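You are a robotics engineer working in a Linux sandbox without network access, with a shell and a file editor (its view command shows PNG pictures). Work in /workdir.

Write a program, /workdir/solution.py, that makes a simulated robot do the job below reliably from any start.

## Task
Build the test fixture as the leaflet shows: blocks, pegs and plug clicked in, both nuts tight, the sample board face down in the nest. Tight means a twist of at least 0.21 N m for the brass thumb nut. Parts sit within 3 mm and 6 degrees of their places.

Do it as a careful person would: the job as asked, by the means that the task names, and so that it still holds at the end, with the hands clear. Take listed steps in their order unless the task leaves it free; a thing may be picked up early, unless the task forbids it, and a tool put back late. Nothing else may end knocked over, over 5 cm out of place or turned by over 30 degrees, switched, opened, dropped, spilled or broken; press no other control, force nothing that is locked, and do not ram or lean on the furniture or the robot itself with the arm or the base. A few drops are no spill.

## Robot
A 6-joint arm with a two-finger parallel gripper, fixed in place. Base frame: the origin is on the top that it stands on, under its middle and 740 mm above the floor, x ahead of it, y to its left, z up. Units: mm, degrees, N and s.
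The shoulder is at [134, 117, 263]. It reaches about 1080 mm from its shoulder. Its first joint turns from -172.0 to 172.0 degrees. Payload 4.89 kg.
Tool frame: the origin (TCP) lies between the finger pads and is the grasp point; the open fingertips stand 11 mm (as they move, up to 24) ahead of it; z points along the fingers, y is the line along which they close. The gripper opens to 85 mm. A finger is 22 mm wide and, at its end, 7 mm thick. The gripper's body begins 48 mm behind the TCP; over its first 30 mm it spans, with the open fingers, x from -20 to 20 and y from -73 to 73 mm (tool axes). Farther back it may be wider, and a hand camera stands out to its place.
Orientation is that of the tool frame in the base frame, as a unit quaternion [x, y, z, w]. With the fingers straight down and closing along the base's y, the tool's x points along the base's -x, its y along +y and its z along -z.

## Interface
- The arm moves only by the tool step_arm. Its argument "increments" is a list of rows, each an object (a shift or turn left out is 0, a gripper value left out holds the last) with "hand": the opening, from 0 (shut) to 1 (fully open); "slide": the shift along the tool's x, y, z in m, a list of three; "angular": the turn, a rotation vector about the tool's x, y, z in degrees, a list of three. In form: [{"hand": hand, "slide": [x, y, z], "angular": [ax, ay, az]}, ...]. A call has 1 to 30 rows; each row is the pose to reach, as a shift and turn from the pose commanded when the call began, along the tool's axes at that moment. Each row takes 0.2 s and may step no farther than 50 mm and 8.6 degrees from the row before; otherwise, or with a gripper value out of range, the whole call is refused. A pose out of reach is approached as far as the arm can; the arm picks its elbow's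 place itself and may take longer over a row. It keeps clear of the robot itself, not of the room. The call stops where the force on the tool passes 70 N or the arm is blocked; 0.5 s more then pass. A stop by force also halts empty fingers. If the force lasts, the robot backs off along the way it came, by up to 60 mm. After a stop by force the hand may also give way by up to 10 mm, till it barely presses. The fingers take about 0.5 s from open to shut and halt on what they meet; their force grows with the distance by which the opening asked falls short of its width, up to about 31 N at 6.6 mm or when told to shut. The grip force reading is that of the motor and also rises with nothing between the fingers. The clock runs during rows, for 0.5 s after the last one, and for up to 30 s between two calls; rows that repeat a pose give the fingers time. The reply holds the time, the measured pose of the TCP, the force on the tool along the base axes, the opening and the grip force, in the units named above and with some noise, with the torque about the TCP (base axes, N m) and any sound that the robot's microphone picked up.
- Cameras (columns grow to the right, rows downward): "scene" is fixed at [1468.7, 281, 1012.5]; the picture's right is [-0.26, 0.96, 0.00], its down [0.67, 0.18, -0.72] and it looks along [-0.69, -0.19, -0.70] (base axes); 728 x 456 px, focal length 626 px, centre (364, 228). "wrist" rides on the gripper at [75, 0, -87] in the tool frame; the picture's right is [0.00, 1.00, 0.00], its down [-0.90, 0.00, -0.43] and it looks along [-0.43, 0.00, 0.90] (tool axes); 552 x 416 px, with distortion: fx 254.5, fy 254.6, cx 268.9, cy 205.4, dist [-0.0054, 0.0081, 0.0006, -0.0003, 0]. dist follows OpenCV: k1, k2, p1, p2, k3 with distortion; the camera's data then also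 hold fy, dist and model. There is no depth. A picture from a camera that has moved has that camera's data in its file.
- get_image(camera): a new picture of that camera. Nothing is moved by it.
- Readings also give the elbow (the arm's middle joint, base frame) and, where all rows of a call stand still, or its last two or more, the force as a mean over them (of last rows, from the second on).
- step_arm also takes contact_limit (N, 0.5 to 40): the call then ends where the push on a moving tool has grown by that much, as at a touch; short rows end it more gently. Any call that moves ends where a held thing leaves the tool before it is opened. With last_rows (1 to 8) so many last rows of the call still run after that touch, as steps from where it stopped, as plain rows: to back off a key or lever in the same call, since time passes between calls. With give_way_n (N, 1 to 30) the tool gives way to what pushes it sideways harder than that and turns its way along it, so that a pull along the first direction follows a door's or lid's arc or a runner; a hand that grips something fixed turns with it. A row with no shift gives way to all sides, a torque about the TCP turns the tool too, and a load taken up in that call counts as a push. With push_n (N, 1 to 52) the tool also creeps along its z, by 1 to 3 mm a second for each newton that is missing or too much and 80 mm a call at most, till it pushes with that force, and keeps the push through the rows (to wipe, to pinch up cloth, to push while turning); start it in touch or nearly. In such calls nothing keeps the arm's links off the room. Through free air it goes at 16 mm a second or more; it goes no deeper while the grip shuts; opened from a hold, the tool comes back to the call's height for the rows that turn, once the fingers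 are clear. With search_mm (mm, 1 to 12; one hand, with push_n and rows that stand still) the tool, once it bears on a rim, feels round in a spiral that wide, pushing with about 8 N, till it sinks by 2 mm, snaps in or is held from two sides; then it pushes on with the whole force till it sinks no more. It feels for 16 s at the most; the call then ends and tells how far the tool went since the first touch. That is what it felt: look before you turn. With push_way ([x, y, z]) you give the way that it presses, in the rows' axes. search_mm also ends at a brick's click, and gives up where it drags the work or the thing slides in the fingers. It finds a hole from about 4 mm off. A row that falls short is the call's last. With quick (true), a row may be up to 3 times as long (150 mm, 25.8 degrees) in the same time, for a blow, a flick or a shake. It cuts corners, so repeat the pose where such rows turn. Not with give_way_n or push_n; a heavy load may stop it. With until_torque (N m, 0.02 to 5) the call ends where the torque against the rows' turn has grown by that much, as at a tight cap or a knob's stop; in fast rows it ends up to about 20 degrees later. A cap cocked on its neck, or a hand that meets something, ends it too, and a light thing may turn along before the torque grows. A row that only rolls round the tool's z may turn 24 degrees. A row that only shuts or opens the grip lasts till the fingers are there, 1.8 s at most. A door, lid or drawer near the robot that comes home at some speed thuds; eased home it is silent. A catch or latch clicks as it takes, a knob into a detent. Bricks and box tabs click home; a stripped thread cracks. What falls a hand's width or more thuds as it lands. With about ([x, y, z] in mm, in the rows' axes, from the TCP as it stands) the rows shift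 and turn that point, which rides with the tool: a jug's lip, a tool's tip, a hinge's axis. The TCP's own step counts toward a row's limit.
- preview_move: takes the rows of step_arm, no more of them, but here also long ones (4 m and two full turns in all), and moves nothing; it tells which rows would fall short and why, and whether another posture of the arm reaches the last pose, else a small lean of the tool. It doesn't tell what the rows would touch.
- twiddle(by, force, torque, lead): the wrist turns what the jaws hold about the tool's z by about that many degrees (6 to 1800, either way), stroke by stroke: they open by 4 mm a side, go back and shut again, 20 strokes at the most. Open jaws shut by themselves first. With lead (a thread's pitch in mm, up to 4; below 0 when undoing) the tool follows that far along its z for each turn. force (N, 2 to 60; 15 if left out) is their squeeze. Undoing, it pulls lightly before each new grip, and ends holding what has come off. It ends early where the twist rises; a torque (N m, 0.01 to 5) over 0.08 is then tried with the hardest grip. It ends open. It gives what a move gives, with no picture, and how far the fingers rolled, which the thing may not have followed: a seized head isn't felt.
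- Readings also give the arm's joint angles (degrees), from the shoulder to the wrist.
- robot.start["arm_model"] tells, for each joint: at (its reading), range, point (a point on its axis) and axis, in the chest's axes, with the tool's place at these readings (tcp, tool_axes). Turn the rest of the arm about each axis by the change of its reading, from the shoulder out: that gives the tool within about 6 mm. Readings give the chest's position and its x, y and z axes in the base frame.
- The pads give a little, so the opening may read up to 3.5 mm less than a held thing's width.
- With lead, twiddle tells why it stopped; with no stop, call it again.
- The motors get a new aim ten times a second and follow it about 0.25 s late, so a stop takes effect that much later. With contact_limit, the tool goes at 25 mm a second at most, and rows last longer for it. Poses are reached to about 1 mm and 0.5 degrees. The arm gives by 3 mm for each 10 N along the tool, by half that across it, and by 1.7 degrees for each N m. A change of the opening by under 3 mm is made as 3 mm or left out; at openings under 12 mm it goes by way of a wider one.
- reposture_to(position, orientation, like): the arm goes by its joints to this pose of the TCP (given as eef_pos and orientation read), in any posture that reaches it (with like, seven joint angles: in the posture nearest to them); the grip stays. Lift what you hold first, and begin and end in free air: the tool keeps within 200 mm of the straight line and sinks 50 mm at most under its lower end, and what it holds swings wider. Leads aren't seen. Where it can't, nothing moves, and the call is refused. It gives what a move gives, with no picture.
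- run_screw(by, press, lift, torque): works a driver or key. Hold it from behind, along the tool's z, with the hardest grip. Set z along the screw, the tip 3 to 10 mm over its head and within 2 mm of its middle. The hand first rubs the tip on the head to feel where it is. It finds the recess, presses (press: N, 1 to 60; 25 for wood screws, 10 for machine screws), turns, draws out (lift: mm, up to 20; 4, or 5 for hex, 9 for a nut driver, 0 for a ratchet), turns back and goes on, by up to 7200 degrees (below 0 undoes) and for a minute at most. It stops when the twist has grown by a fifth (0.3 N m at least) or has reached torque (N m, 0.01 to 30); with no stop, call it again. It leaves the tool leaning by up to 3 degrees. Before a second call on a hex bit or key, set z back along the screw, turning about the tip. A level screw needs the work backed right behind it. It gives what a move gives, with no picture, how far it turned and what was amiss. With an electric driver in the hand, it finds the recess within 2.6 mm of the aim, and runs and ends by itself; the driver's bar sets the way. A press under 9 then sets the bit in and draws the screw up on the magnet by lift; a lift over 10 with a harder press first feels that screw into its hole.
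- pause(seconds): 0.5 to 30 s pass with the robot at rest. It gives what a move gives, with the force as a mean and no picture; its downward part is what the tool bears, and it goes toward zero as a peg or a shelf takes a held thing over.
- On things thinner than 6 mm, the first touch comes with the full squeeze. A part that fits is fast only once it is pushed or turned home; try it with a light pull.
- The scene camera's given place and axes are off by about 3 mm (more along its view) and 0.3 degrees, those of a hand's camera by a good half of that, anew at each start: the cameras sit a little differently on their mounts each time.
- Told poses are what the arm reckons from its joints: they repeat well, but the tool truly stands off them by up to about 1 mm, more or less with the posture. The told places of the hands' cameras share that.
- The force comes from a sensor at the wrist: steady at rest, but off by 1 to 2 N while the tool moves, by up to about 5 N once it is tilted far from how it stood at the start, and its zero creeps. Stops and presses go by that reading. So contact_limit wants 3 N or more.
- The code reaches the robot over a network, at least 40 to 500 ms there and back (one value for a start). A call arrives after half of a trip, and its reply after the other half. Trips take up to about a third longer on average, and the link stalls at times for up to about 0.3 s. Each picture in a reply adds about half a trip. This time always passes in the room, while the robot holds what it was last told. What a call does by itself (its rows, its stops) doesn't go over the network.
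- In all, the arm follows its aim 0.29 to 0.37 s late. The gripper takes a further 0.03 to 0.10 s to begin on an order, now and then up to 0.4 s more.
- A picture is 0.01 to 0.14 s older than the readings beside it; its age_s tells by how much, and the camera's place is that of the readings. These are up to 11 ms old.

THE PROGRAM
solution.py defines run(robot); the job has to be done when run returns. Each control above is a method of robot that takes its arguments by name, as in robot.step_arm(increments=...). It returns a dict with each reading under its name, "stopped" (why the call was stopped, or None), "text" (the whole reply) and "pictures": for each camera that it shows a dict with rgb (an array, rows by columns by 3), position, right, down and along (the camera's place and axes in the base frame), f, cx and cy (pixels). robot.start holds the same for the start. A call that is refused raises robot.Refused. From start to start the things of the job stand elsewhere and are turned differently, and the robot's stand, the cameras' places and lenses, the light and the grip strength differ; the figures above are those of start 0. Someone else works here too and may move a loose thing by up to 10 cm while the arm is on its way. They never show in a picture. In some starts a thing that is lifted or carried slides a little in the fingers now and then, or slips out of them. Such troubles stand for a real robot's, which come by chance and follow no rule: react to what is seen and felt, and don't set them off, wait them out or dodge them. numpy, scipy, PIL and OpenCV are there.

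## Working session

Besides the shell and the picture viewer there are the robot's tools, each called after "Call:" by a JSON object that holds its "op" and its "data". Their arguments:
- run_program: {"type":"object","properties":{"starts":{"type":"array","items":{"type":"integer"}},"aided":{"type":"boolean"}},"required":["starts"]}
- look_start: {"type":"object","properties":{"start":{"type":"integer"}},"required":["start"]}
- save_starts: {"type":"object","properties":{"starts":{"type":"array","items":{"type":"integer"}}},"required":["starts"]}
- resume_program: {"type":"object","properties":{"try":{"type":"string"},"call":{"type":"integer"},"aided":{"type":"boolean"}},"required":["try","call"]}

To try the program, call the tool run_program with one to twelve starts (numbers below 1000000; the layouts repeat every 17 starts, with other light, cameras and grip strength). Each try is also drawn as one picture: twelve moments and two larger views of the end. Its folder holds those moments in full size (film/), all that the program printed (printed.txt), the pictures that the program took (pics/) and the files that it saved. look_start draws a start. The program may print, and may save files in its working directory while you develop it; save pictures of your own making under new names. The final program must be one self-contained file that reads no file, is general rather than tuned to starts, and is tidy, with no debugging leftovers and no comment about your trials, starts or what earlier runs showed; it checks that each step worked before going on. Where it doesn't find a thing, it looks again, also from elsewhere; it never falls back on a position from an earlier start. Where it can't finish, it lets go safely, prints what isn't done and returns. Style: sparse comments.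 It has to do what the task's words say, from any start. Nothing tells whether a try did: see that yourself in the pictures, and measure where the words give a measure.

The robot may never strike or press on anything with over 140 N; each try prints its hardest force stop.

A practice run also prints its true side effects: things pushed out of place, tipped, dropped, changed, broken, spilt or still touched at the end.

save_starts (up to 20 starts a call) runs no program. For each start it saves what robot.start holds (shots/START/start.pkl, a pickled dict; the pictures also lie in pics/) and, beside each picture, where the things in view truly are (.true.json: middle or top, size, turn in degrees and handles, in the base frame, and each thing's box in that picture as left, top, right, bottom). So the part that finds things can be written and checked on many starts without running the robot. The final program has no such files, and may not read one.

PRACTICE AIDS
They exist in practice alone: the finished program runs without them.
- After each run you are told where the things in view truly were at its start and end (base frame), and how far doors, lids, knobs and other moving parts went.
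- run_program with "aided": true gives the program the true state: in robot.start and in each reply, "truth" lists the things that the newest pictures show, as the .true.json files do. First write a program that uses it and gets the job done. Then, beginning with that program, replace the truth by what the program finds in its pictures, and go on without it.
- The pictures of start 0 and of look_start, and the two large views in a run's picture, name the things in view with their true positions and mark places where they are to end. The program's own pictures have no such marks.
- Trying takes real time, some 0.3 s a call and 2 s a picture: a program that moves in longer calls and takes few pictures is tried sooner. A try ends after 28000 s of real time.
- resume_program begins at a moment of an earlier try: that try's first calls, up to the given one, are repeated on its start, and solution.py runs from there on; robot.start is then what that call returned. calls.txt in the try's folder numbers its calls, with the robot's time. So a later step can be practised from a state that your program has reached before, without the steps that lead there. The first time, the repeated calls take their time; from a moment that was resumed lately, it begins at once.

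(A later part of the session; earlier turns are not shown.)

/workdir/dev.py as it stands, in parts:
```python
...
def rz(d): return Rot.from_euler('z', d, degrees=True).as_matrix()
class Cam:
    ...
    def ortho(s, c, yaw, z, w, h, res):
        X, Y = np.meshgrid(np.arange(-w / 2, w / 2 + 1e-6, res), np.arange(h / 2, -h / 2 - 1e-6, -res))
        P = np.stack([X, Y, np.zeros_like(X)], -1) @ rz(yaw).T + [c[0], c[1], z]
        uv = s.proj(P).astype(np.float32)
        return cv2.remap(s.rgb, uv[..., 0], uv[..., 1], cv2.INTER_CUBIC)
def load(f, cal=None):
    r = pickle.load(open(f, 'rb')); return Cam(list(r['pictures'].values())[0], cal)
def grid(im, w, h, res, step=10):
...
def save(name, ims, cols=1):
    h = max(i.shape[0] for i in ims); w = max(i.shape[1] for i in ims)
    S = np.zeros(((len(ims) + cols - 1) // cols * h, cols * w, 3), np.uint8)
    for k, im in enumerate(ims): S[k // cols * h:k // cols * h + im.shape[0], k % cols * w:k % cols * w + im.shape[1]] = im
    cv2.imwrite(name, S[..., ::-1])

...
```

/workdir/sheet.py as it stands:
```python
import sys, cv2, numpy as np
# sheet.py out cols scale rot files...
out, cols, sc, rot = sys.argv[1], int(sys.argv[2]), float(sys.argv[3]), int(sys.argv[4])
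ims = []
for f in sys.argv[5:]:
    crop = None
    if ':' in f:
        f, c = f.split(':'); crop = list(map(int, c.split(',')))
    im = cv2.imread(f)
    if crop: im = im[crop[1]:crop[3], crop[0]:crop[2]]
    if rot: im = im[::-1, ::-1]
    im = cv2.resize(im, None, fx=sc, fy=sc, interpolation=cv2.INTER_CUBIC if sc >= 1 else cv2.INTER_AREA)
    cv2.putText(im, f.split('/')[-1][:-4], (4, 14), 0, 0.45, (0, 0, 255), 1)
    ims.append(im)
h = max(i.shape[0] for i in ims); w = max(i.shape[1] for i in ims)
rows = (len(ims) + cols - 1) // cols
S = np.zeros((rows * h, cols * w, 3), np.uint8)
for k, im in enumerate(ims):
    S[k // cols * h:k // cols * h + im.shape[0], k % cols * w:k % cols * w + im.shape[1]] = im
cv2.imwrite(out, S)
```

Call:
{"op": "run_program", "data": {"starts": [0], "aided": true}}

```text
start 0: the program ran to its end; ended at 101 s after 65 calls; force stops 0; side effects: none; picture: runs/015_start0/film.png
truly, at the start (base frame, mm): nest plate middle [645.0, 337.0, 16.0], turned 25.0 degrees; green spring middle [683.0, 158.0, 19.0], turned 41.0 degrees; green spring middle [713.0, 184.0, 19.0], turned 41.0 degrees; green spring middle [743.0, 210.0, 19.0], turned 41.0 degrees; green spring middle [774.0, 236.0, 19.0], turned 41.0 degrees; sample board middle [284.0, -3.0, 19.0], turned -61.0 degrees; red probe block middle [318.0, -185.0, 23.0], turned 43.0 degrees; yellow probe block middle [374.0, -134.0, 23.0], turned 43.0 degrees; blue probe block middle [262.0, -236.0, 23.0], turned 43.0 degrees; coil coupler middle [290.0, -211.0, 19.0], turned 43.0 degrees; brass thumb nut middle [842.0, 229.0, 21.0], turned 41.0 degrees; brass thumb nut middle [810.0, 267.0, 21.0], turned 41.0 degrees; white guide peg middle [715.0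, 120.0, 18.0], turned 41.0 degrees; white guide peg middle [745.0, 146.0, 18.0], turned 41.0 degrees; white guide peg middle [776.0, 172.0, 18.0], turned 41.0 degrees; white guide peg middle [806.0, 198.0, 18.0], turned 41.0 degrees
truly, at the end (base frame, mm): nest plate middle [645.0, 337.0, 16.0], turned 25.0 degrees; green spring middle [683.0, 158.0, 19.0], turned 41.0 degrees; green spring middle [713.0, 184.0, 19.0], turned 41.0 degrees; green spring middle [743.0, 210.0, 19.0], turned 41.0 degrees; green spring middle [774.0, 236.0, 19.0], turned 41.0 degrees; sample board middle [511.0, 19.0, 35.0], turned -155.0 degrees; red probe block middle [318.0, -185.0, 23.0], turned 43.0 degrees; yellow probe block middle [374.0, -134.0, 23.0], turned 43.0 degrees; blue probe block middle [262.0, -236.0, 23.0], turned 43.0 degrees; coil coupler middle [290.0, -211.0, 19.0], turned 43.0 degrees; brass thumb nut middle [842.0, 229.0, 21.0], turned 41.0 degrees; brass thumb nut middle [810.0, 267.0, 21.0], turned 41.0 degrees; white guide peg middle [715.0, 120.0, 18.0], turned 41.0 degrees; white guide peg middle [745.0, 146.0, 18.0], turned 41.0 degrees; white guide peg middle [776.0, 172.0, 18.0], turned 41.0 degrees; white guide peg middle [806.0, 198.0, 18.0], turned 41.0 degrees
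0: the force on the tool changed by as much as was asked; the commanded pose now lies on the row's line, as far along as the tool got
25.3 [512.4, 10.3, 46.3] [0.882, -0.365, 0.275, 0.117] [0.5, -1.6, 0.1] [0.18, 0.13, 0.03] 68.0 0.1 | 
    sample board [499.0, 24.0, 39.0] 45.0 0 [34.0, 45.0]
[-26.75491792  57.46589445   0.          82.0579409   64.23354612
  72.31507441   4.55973681] [-0.17106461  0.17106461  0.97029573]
46.2 [524.7, -1.7, 38.0] [0.301, 0.729, 0.235, -0.568] [-1.4, 1.0, -0.8] [0.03, 0.05, -0.02] 68.0 0.2 | 
48.4 [524.9, -2.0, 38.1] [0.301, 0.728, 0.236, -0.569] [-1.8, 1.1, 0.1] [-0.03, -0.02, -0.03] 56.0 30.7 | 
[ -31.54330661   46.79149888    0.           94.55096667   71.67969433
   63.05089376 -170.53375614] [-0.47525433  0.82350122 -0.30980488] [566.75871124 -80.16992118  18.6940945    1.        ]
    sample board [503.0, 32.0, 103.0] -151.0 148 [76.0, 130.0]
    sample board [503.0, 31.0, 62.0] -150.0 148 [34.0, 89.0]
65.0 [518.9, 2.1, 76.8] [0.707, -0.41, -0.5, -0.288] [-0.8, 0.2, 5.8] [0.33, 0.1, -0.07] 56.0 31.3 |  19.0
    sample board [504.0, 29.0, 56.0] -150.0 153 [32.0, 80.0]
67.2 [519.9, 0.8, 71.0] [0.725, -0.417, -0.475, -0.274] [-1.1, -0.5, 4.9] [0.34, 0.11, -0.04] 56.0 31.0 |  20.0
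    sample board [504.0, 29.0, 52.0] -150.0 160 [33.0, 71.0]
69.4 [520.4, 0.4, 67.1] [0.733, -0.421, -0.463, -0.267] [-1.8, -0.4, 3.8] [0.33, 0.12, -0.03] 56.0 30.9 |  20.0
    sample board [505.0, 28.0, 49.0] -150.0 164 [33.0, 66.0]
71.5 [520.8, -0.3, 62.7] [0.741, -0.428, -0.448, -0.258] [-1.7, 0.7, 4.6] [0.31, 0.07, -0.06] 56.0 30.6 |  20.0
    sample board [505.0, 28.0, 46.0] -150.0 169 [33.0, 59.0]
73.7 [521.1, -1.3, 57.8] [0.752, -0.434, -0.428, -0.249] [-1.4, 2.5, 3.8] [0.36, 0.15, -0.01] 56.0 31.1 |  21.0
    sample board [506.0, 27.0, 43.0] -150.0 175 [33.0, 52.0]
75.8 [521.6, -1.9, 53.8] [0.762, -0.44, -0.412, -0.238] [-1.6, 2.9, 3.5] [0.28, 0.12, -0.07] 56.0 30.6 |  21.0
    sample board [506.0, 26.0, 40.0] -150.0 179 [33.0, 46.0]
78.0 [521.8, -2.4, 52.0] [0.77, -0.443, -0.399, -0.227] [-2.9, 4.3, 11.0] [0.25, 0.32, -0.03] 56.0 30.5 |  21.0
    sample board [506.0, 25.0, 39.0] -150.0 178 [32.0, 46.0]
80.4 [522.3, -3.3, 45.4] [0.779, -0.45, -0.378, -0.219] [0.4, 3.5, 14.4] [0.19, 0.33, -0.01] 56.4 30.9 |  22.0
    sample board [507.0, 24.0, 39.0] -150.0 162 [20.0, 58.0]
84.0 [522.4, -3.8, 45.2] [0.78, -0.448, -0.378, -0.218] [-0.7, 1.8, -0.7] [-0.07, -0.04, 0.09] 70.0 0.0 | 
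    sample board [511.0, 19.0, 35.0] -155.0 136 [-4.0, 73.0]
```

```bash
cd /workdir && python sheet.py v/a.png 3 1.0 0 runs/015_start0/{f5,f6,f7,f8,f9}.png runs/015_start0/s8.png:150,0,702,416 runs/015_start0/back{0,1,2}.png
```

```text
(no output)
```

View /workdir/v/a.png

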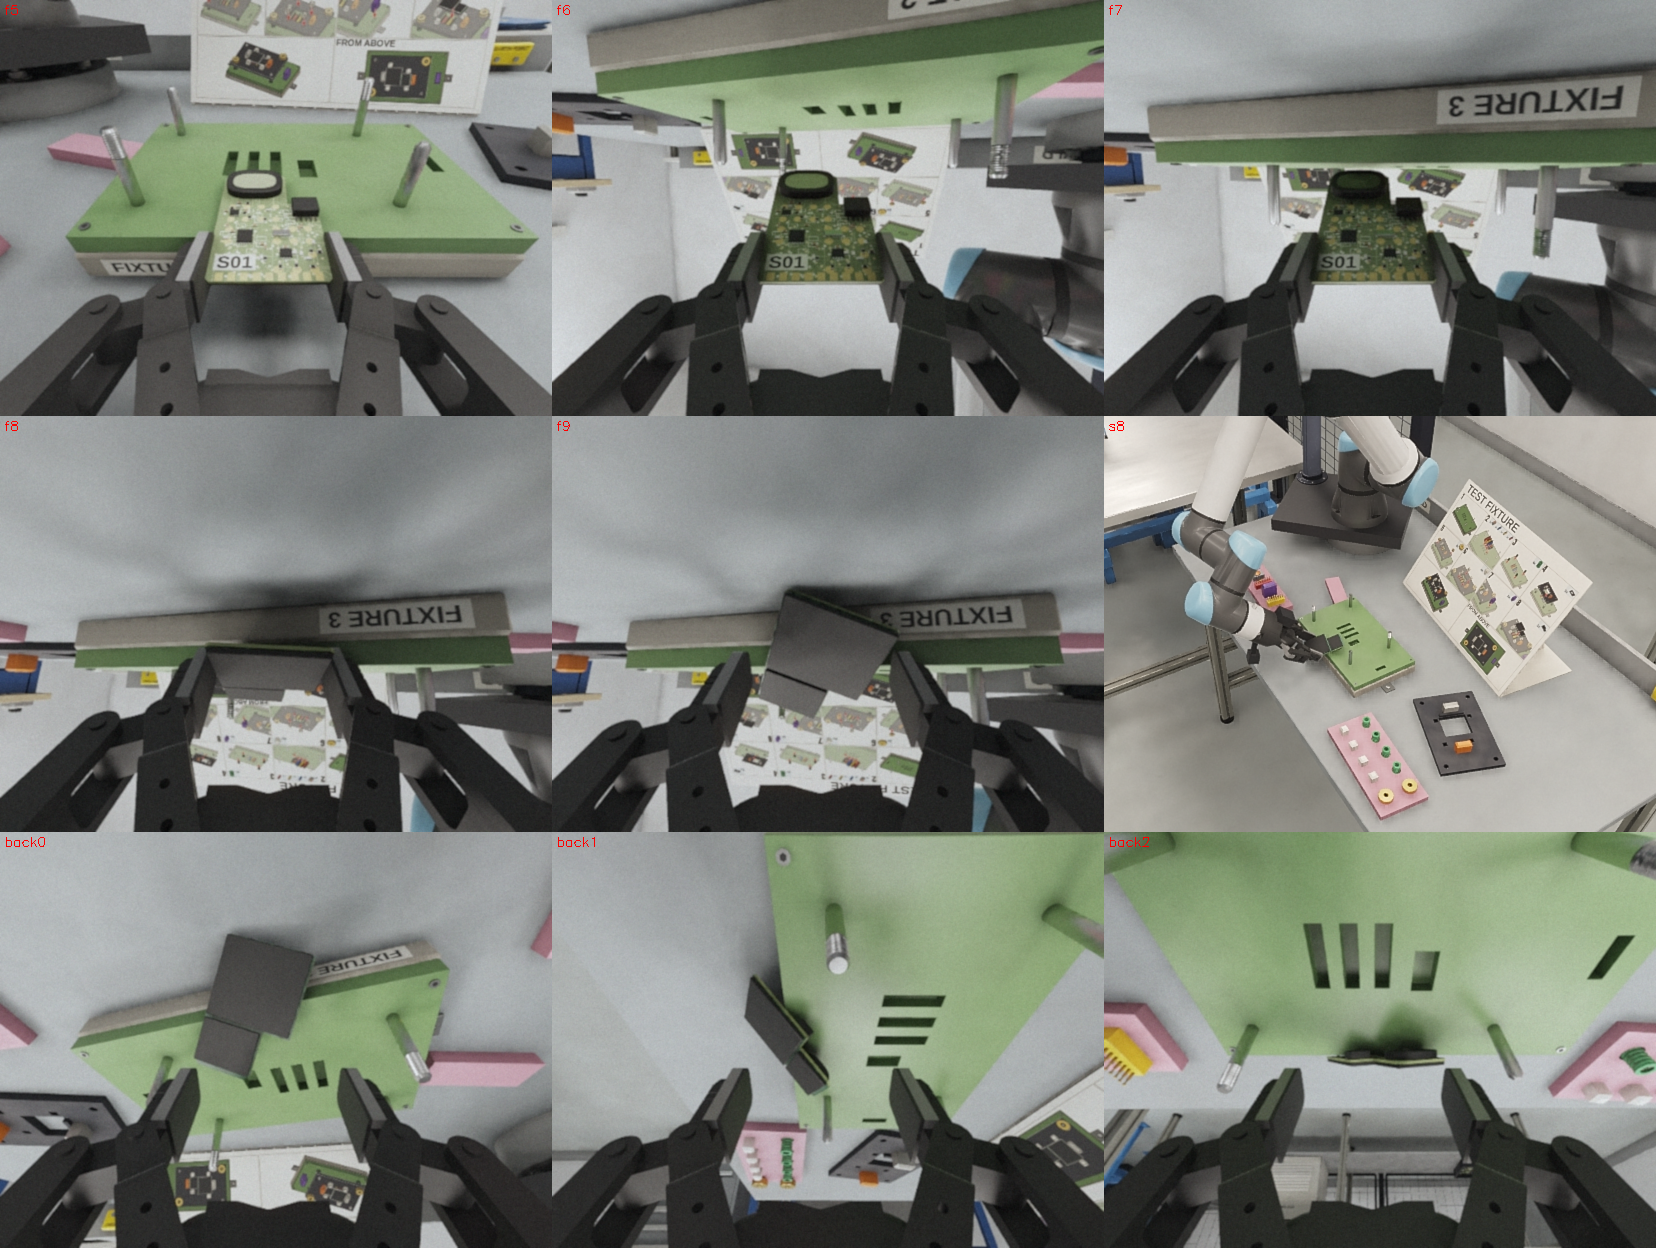

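```bash
cd /workdir && cat > t3.py <<'E'
from dev import *
import json,glob
def balance(rgb):
    f=rgb.reshape(-1,3).astype(np.float32)[::7]; f=f[(f.min(1)>50)&(f.max(1)<240)]
    c=f/f.mean(1,keepdims=True); m=np.median(c,0)
    for _ in range(3): m=np.median(c[np.linalg.norm(c-m,axis=1)<0.08],0)
    return m
def hsv(rgb,m):
    return cv2.cvtColor(np.clip(rgb/m/255,0,1).astype(np.float32),cv2.COLOR_RGB2HSV)
ims=[];out={}
for s in range(17):
    f=f'shots/{s}/start.pkl'; r=pickle.load(open(f,'rb')); c=Cam(r['pictures']['scene']); m=balance(c.rgb)
    res=2.
    o=c.ortho((400,0),0,34,1600,2000,res); H=hsv(o,m)
    g=((H[...,0]>75)&(H[...,0]<135)&(H[...,1]>0.18)&(H[...,2]>0.3)).astype(np.uint8)
    g=cv2.morphologyEx(cv2.morphologyEx(g,cv2.MORPH_CLOSE,np.ones((3,3))),cv2.MORPH_OPEN,np.ones((9,9)))
    n,l,st,_=cv2.connectedComponentsWithStats(g); k=1+np.argmax(st[1:,4]); v,u=np.nonzero(l==k)
    pts=np.stack([400-800+u*res,1000-v*res],1).astype(np.float32)
    (x,y),(w,h),a=cv2.minAreaRect(pts)
    if w<h: w,h,a=h,w,a+90
    T={}
    for f in glob.glob(f'shots/{s}/pics/*.true.json'):
        for t in json.load(open(f))['things']: T.setdefault(t['name'],[]).append(t)
    d=np.array(T['nest plate'][0]['centre'][:2])-[x,y]
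    if d@[np.cos(np.radians(a)),np.sin(np.radians(a))]<0: a+=180
    a=(a+180)%360-180
    def B(p): return (rz(-a)@(np.array([p[0]-x,p[1]-y,0])))[:2].round()
    out[s]=(x,y,a)
    print(s,m.round(2),'%.0f %.0f %.0f (%.0f %.0f)'%(x,y,a,w,h),'robot',B([0,0]),*['%s %s %d'%(k[:5],B(T[k][0]['centre']),T[k][0]['yaw']-a) for k in ('sample board','red probe block','nest plate','leaflet') if k in T])
    ims.append(grid(c.ortho((x,y),a,0,1000,700,2),1000,700,2,50))
save('v/a.png',ims,4); pickle.dump(out,open('bases.pkl','wb'))
E
python t3.py
```

```text
0 [1.03 1.01 0.96] 458 87 45 (262 160) robot [-385.  262.] sampl [-187.   59.] -106 red p [-291.  -93.] -2 nest  [309.  45.] -20
1 [1. 1. 1.] 315 -461 90 (258 158) robot [461. 315.] sampl [-272.   53.] -86 red p [-299.  -75.] 23 nest  [305.  29.] -3
2 [1.02 1.01 0.97] 473 79 45 (263 158) robot [-390.  279.] sampl [-320.   59.] -67 red p [-317.  -76.] 19 nest  [345. 134.] 8
3 [0.92 1.01 1.06] 464 78 45 (255 160) robot [-383.  272.] sampl [-274.   -2.] -68 red p [-275. -133.] 1 nest  [351. 128.] 20
4 [1.   1.   0.99] 459 84 45 (255 174) robot [-383.  265.] sampl [-298.   -7.] -122 red p [-298. -148.] -11 nest  [363.  66.] -25
5 [1. 1. 1.] 441 112 44 (247 99) robot [-397.  223.] sampl [-301.   -5.] -83 red p [-189. -192.] -4 nest  [338.  46.] 29
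6 [0.99 1.01 1.  ] 474 84 45 (260 158) robot [-395.  276.] sampl [-217.   39.] -102 red p [-209. -105.] -11 nest  [339.  46.] 4
7 [0.98 1.01 1.01] 466 78 45 (263 163) robot [-385.  274.] sampl [-186.   65.] -99 red p [-248. -113.] 1 nest  [262.  64.] -21
8 [0.99 1.01 1.  ] 325 -459 90 (254 162) robot [459. 325.] sampl [-189.  168.] -97 red p [-320.  -42.] 0 nest  [253.  66.] 9
9 [1.08 1.   0.92] 472 87 45 (269 171) robot [-395.  272.] sampl [-231.   48.] -66 red p [-340.  -98.] 21 nest  [318. 105.] -15
10 [0.96 1.01 1.03] 471 87 45 (255 158) robot [-395.  272.] sampl [-351.   21.] -103 red p [-305. -115.] 18 nest  [278.  60.] -9
11 [0.99 1.   1.  ] 322 -461 90 (254 164) robot [461. 322.] sampl [-252.   82.] -80 red p [-314.  -45.] 9 nest  [287.  16.] 7
12 [1.02 1.   0.97] 467 91 44 (279 157) robot [-399.  260.] sampl [-259.   15.] -105 red p [-240. -140.] 19 nest  [346.  92.] 5
13 [1.01 1.01 0.99] 468 84 45 (257 164) robot [-390.  272.] sampl [-240.  -35.] -128 red p [-314. -157.] -5 nest  [318.  27.] -15
14 [1.   1.01 0.99] 478 81 46 (257 159) robot [-393.  284.] sampl [-248.   75.] -84 red p [-260.  -49.] -7 nest  [331. 109.] 14
15 [0.98 1.01 1.01] 473 86 44 (258 159) robot [-398.  270.] sampl [-246.   85.] -122 red p [-310.  -98.] -2 nest  [286.  54.] 0
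16 [1.05 1.   0.95] 475 90 45 (253 160) robot [-400.  272.] sampl [-240.   38.] -84 red p [-262. -141.] -6 nest  [303.  30.] 16
```

View /workdir/v/a.png

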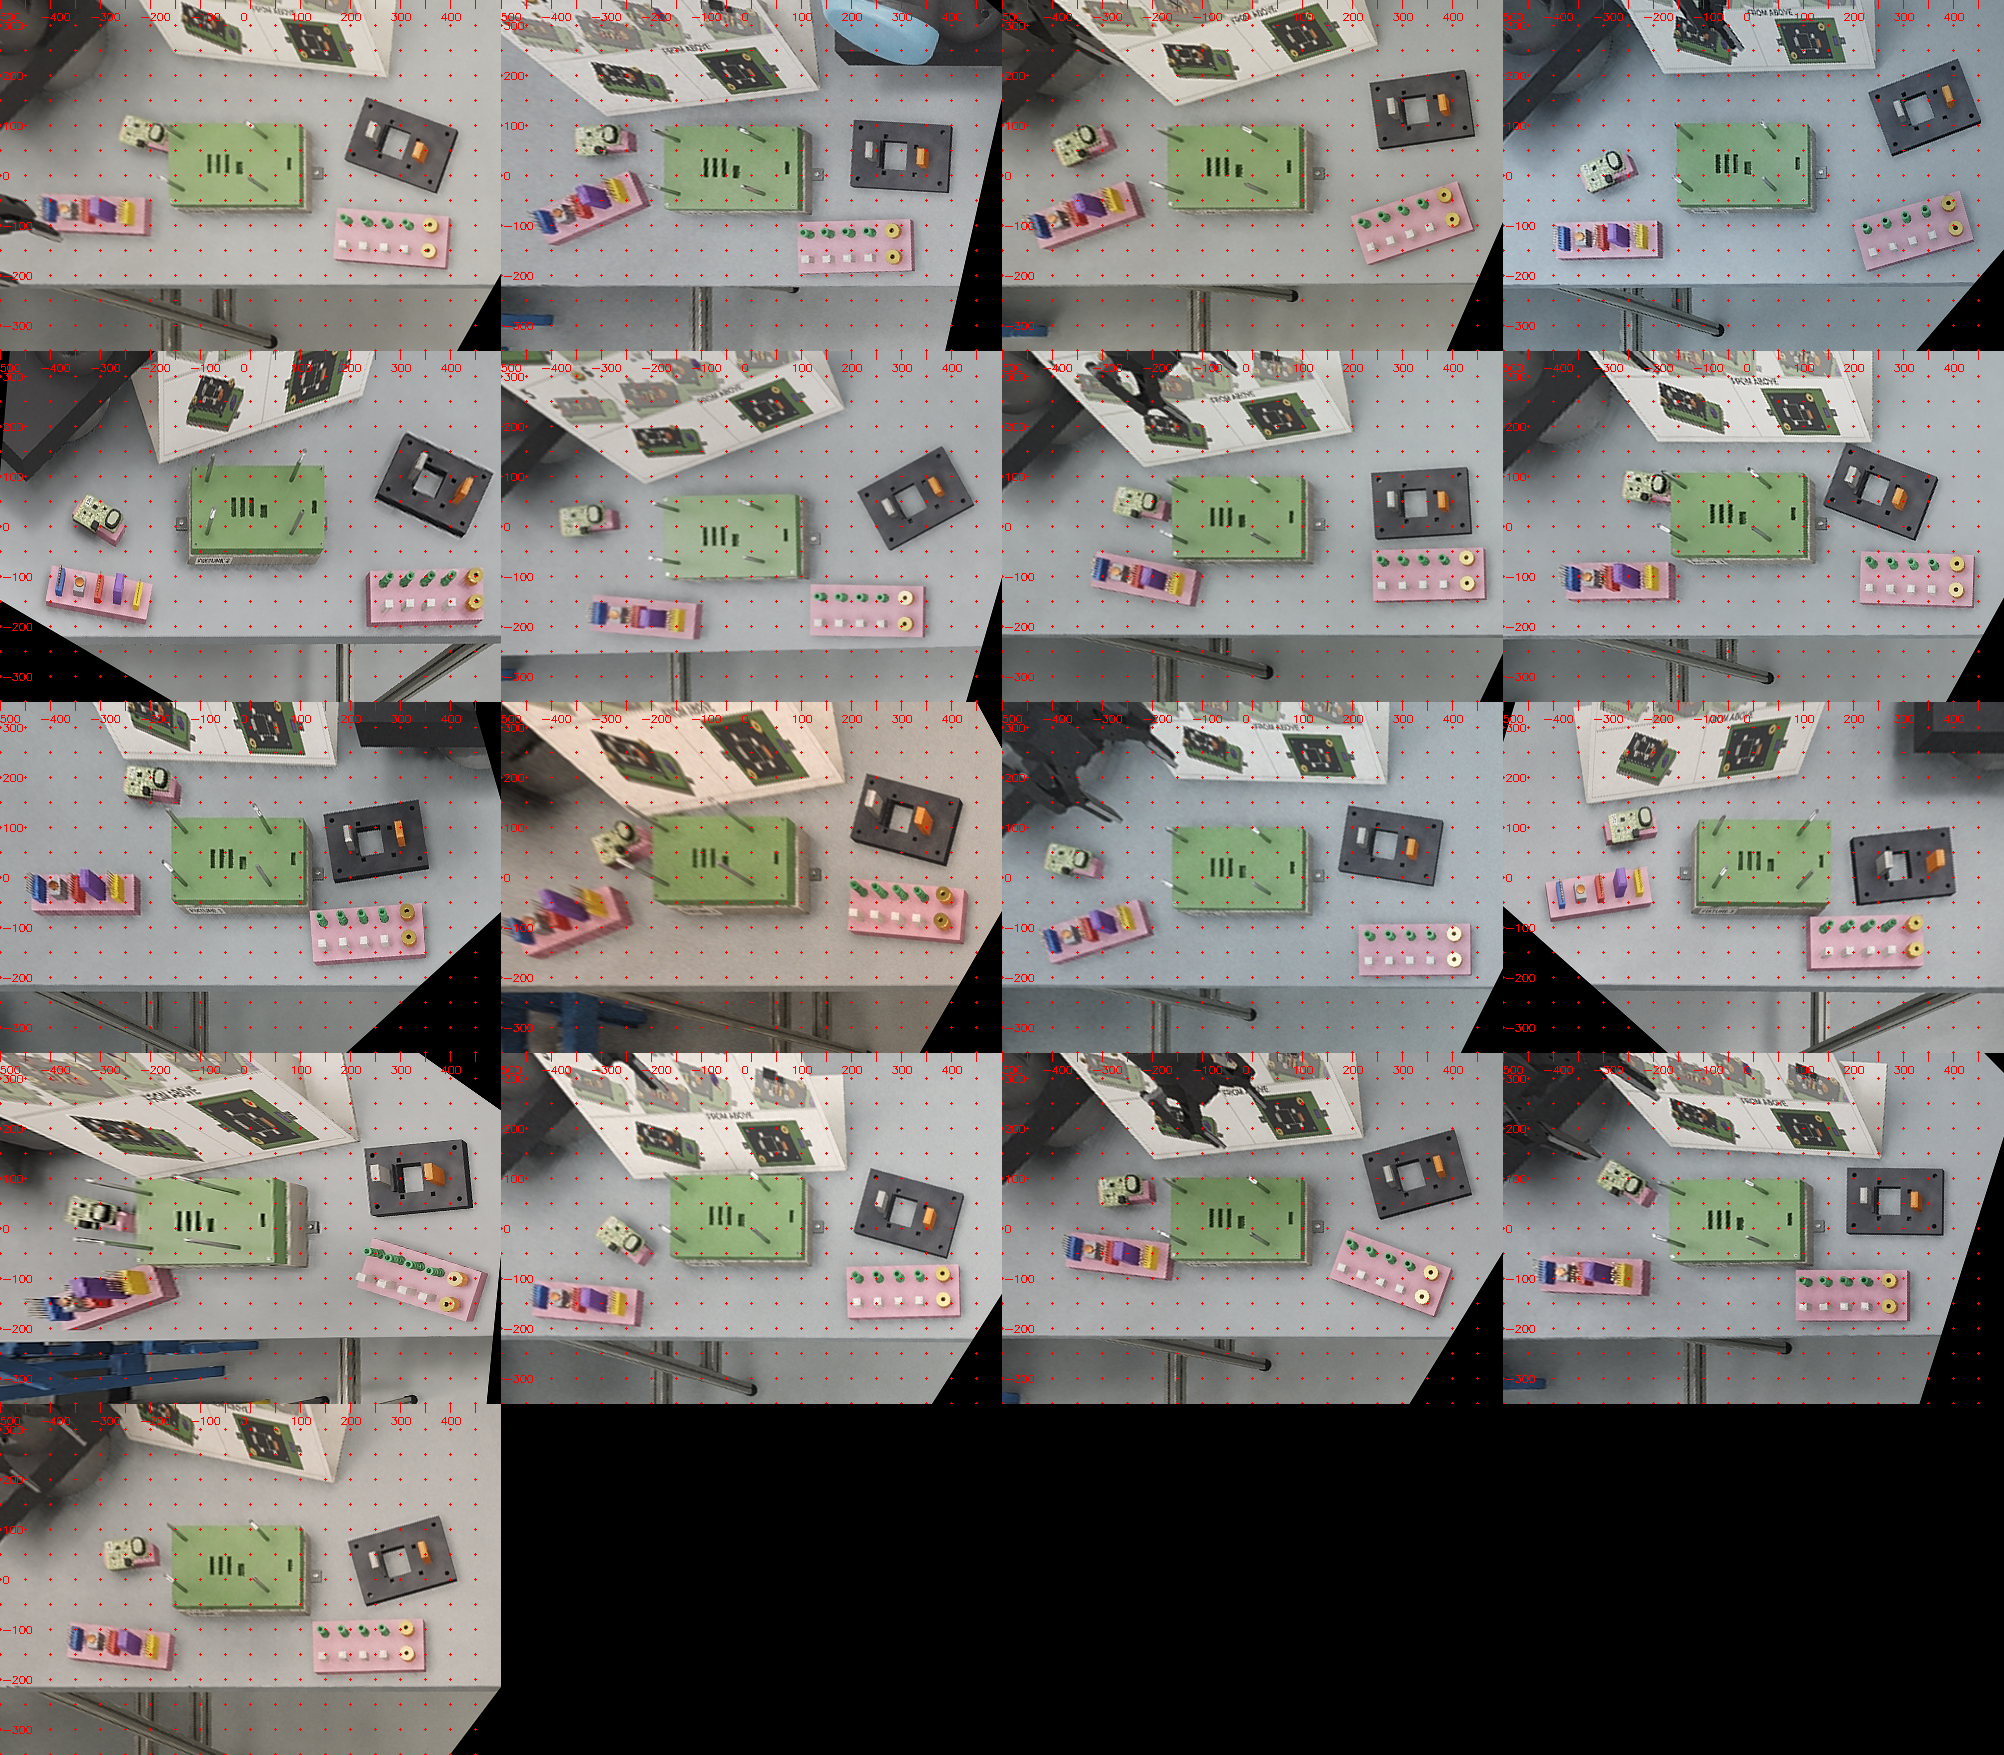

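```bash
cd /workdir && cat > t4.py <<'E'
from dev import *
ims=[]
for s in (0,11,4):
    r=pickle.load(open(f'shots/{s}/start.pkl','rb')); c=Cam(r['pictures']['scene'])
    im=c.ortho((0,0),0,100,600,600,1); im=(255*(im/255.)**0.5).astype(np.uint8)
    ims.append(grid(im,600,600,1,25))
save('v/a.png',ims,3)
for s in range(17):
    r=pickle.load(open(f'shots/{s}/start.pkl','rb')); print(r['chest position'],r['arm_model']['point'][0],r['arm_model']['range'][0], r['pictures']['wrist']['cx'],r['pictures']['wrist']['dist'][:2])
print(r.keys(), r['pictures']['wrist'].keys())
E
python t4.py; grep -h -o '"name": "leaflet"[^}]*' shots/*/pics/*.true.json | cut -c1-140 | head
```

```text
[-0.1, -0.0, 262.9] [60.0, 0.0, 0.0] [-170.0, 170.0] 268.9 [-0.01  0.01]
[0.0, 0.0, 263.2] [60.0, 0.0, 0.0] [-170.0, 170.0] 268.9 [-0.01  0.01]
[0.0, -0.0, 263.1] [60.0, 0.0, 0.0] [-170.0, 170.0] 268.9 [-0.01  0.01]
[0.1, 0.1, 263.1] [60.0, 0.0, 0.0] [-170.0, 170.0] 268.9 [-0.01  0.01]
[-0.0, -0.0, 263.0] [60.0, 0.0, 0.0] [-170.0, 170.0] 268.9 [-0.01  0.01]
[-0.1, -0.1, 263.0] [60.0, 0.0, 0.0] [-170.0, 170.0] 268.9 [-0.01  0.01]
[0.2, -0.0, 263.0] [60.0, 0.0, 0.0] [-170.0, 170.0] 268.9 [-0.01  0.01]
[0.1, -0.1, 263.1] [60.0, 0.0, 0.0] [-170.0, 170.0] 268.9 [-0.01  0.01]
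[-0.1, -0.0, 263.0] [60.0, 0.0, 0.0] [-170.0, 170.0] 268.9 [-0.01  0.01]
[-0.1, 0.0, 262.8] [60.0, 0.0, 0.0] [-170.0, 170.0] 268.9 [-0.01  0.01]
[-0.1, -0.1, 262.9] [60.0, 0.0, 0.0] [-170.0, 170.0] 268.9 [-0.01  0.01]
[-0.0, -0.0, 262.8] [60.0, 0.0, 0.0] [-170.0, 170.0] 268.9 [-0.01  0.01]
[-0.0, 0.1, 263.0] [60.0, 0.0, 0.0] [-170.0, 170.0] 268.9 [-0.01  0.01]
[0.0, 0.0, 263.1] [60.0, 0.0, 0.0] [-170.0, 170.0] 268.9 [-0.01  0.01]
[-0.0, 0.1, 263.0] [60.0, 0.0, 0.0] [-170.0, 170.0] 268.9 [-0.01  0.01]
[0.2, 0.0, 262.9] [60.0, 0.0, 0.0] [-170.0, 170.0] 268.9 [-0.01  0.01]
[0.1, -0.1, 263.1] [60.0, 0.0, 0.0] [-170.0, 170.0] 268.9 [-0.01  0.01]
dict_keys(['stopped', 'text', 'time', 'eef_pos', 'orientation', 'wrist_force', 'torque', 'opening', 'grip_force', 'joint angles', 'elbow', 'chest position', 'chest axes', 'pictures', 'arm_model']) dict_keys(['position', 'right', 'down', 'along', 'f', 'cx', 'cy', 'fy', 'dist', 'model', 'age_s', 'rgb'])
```

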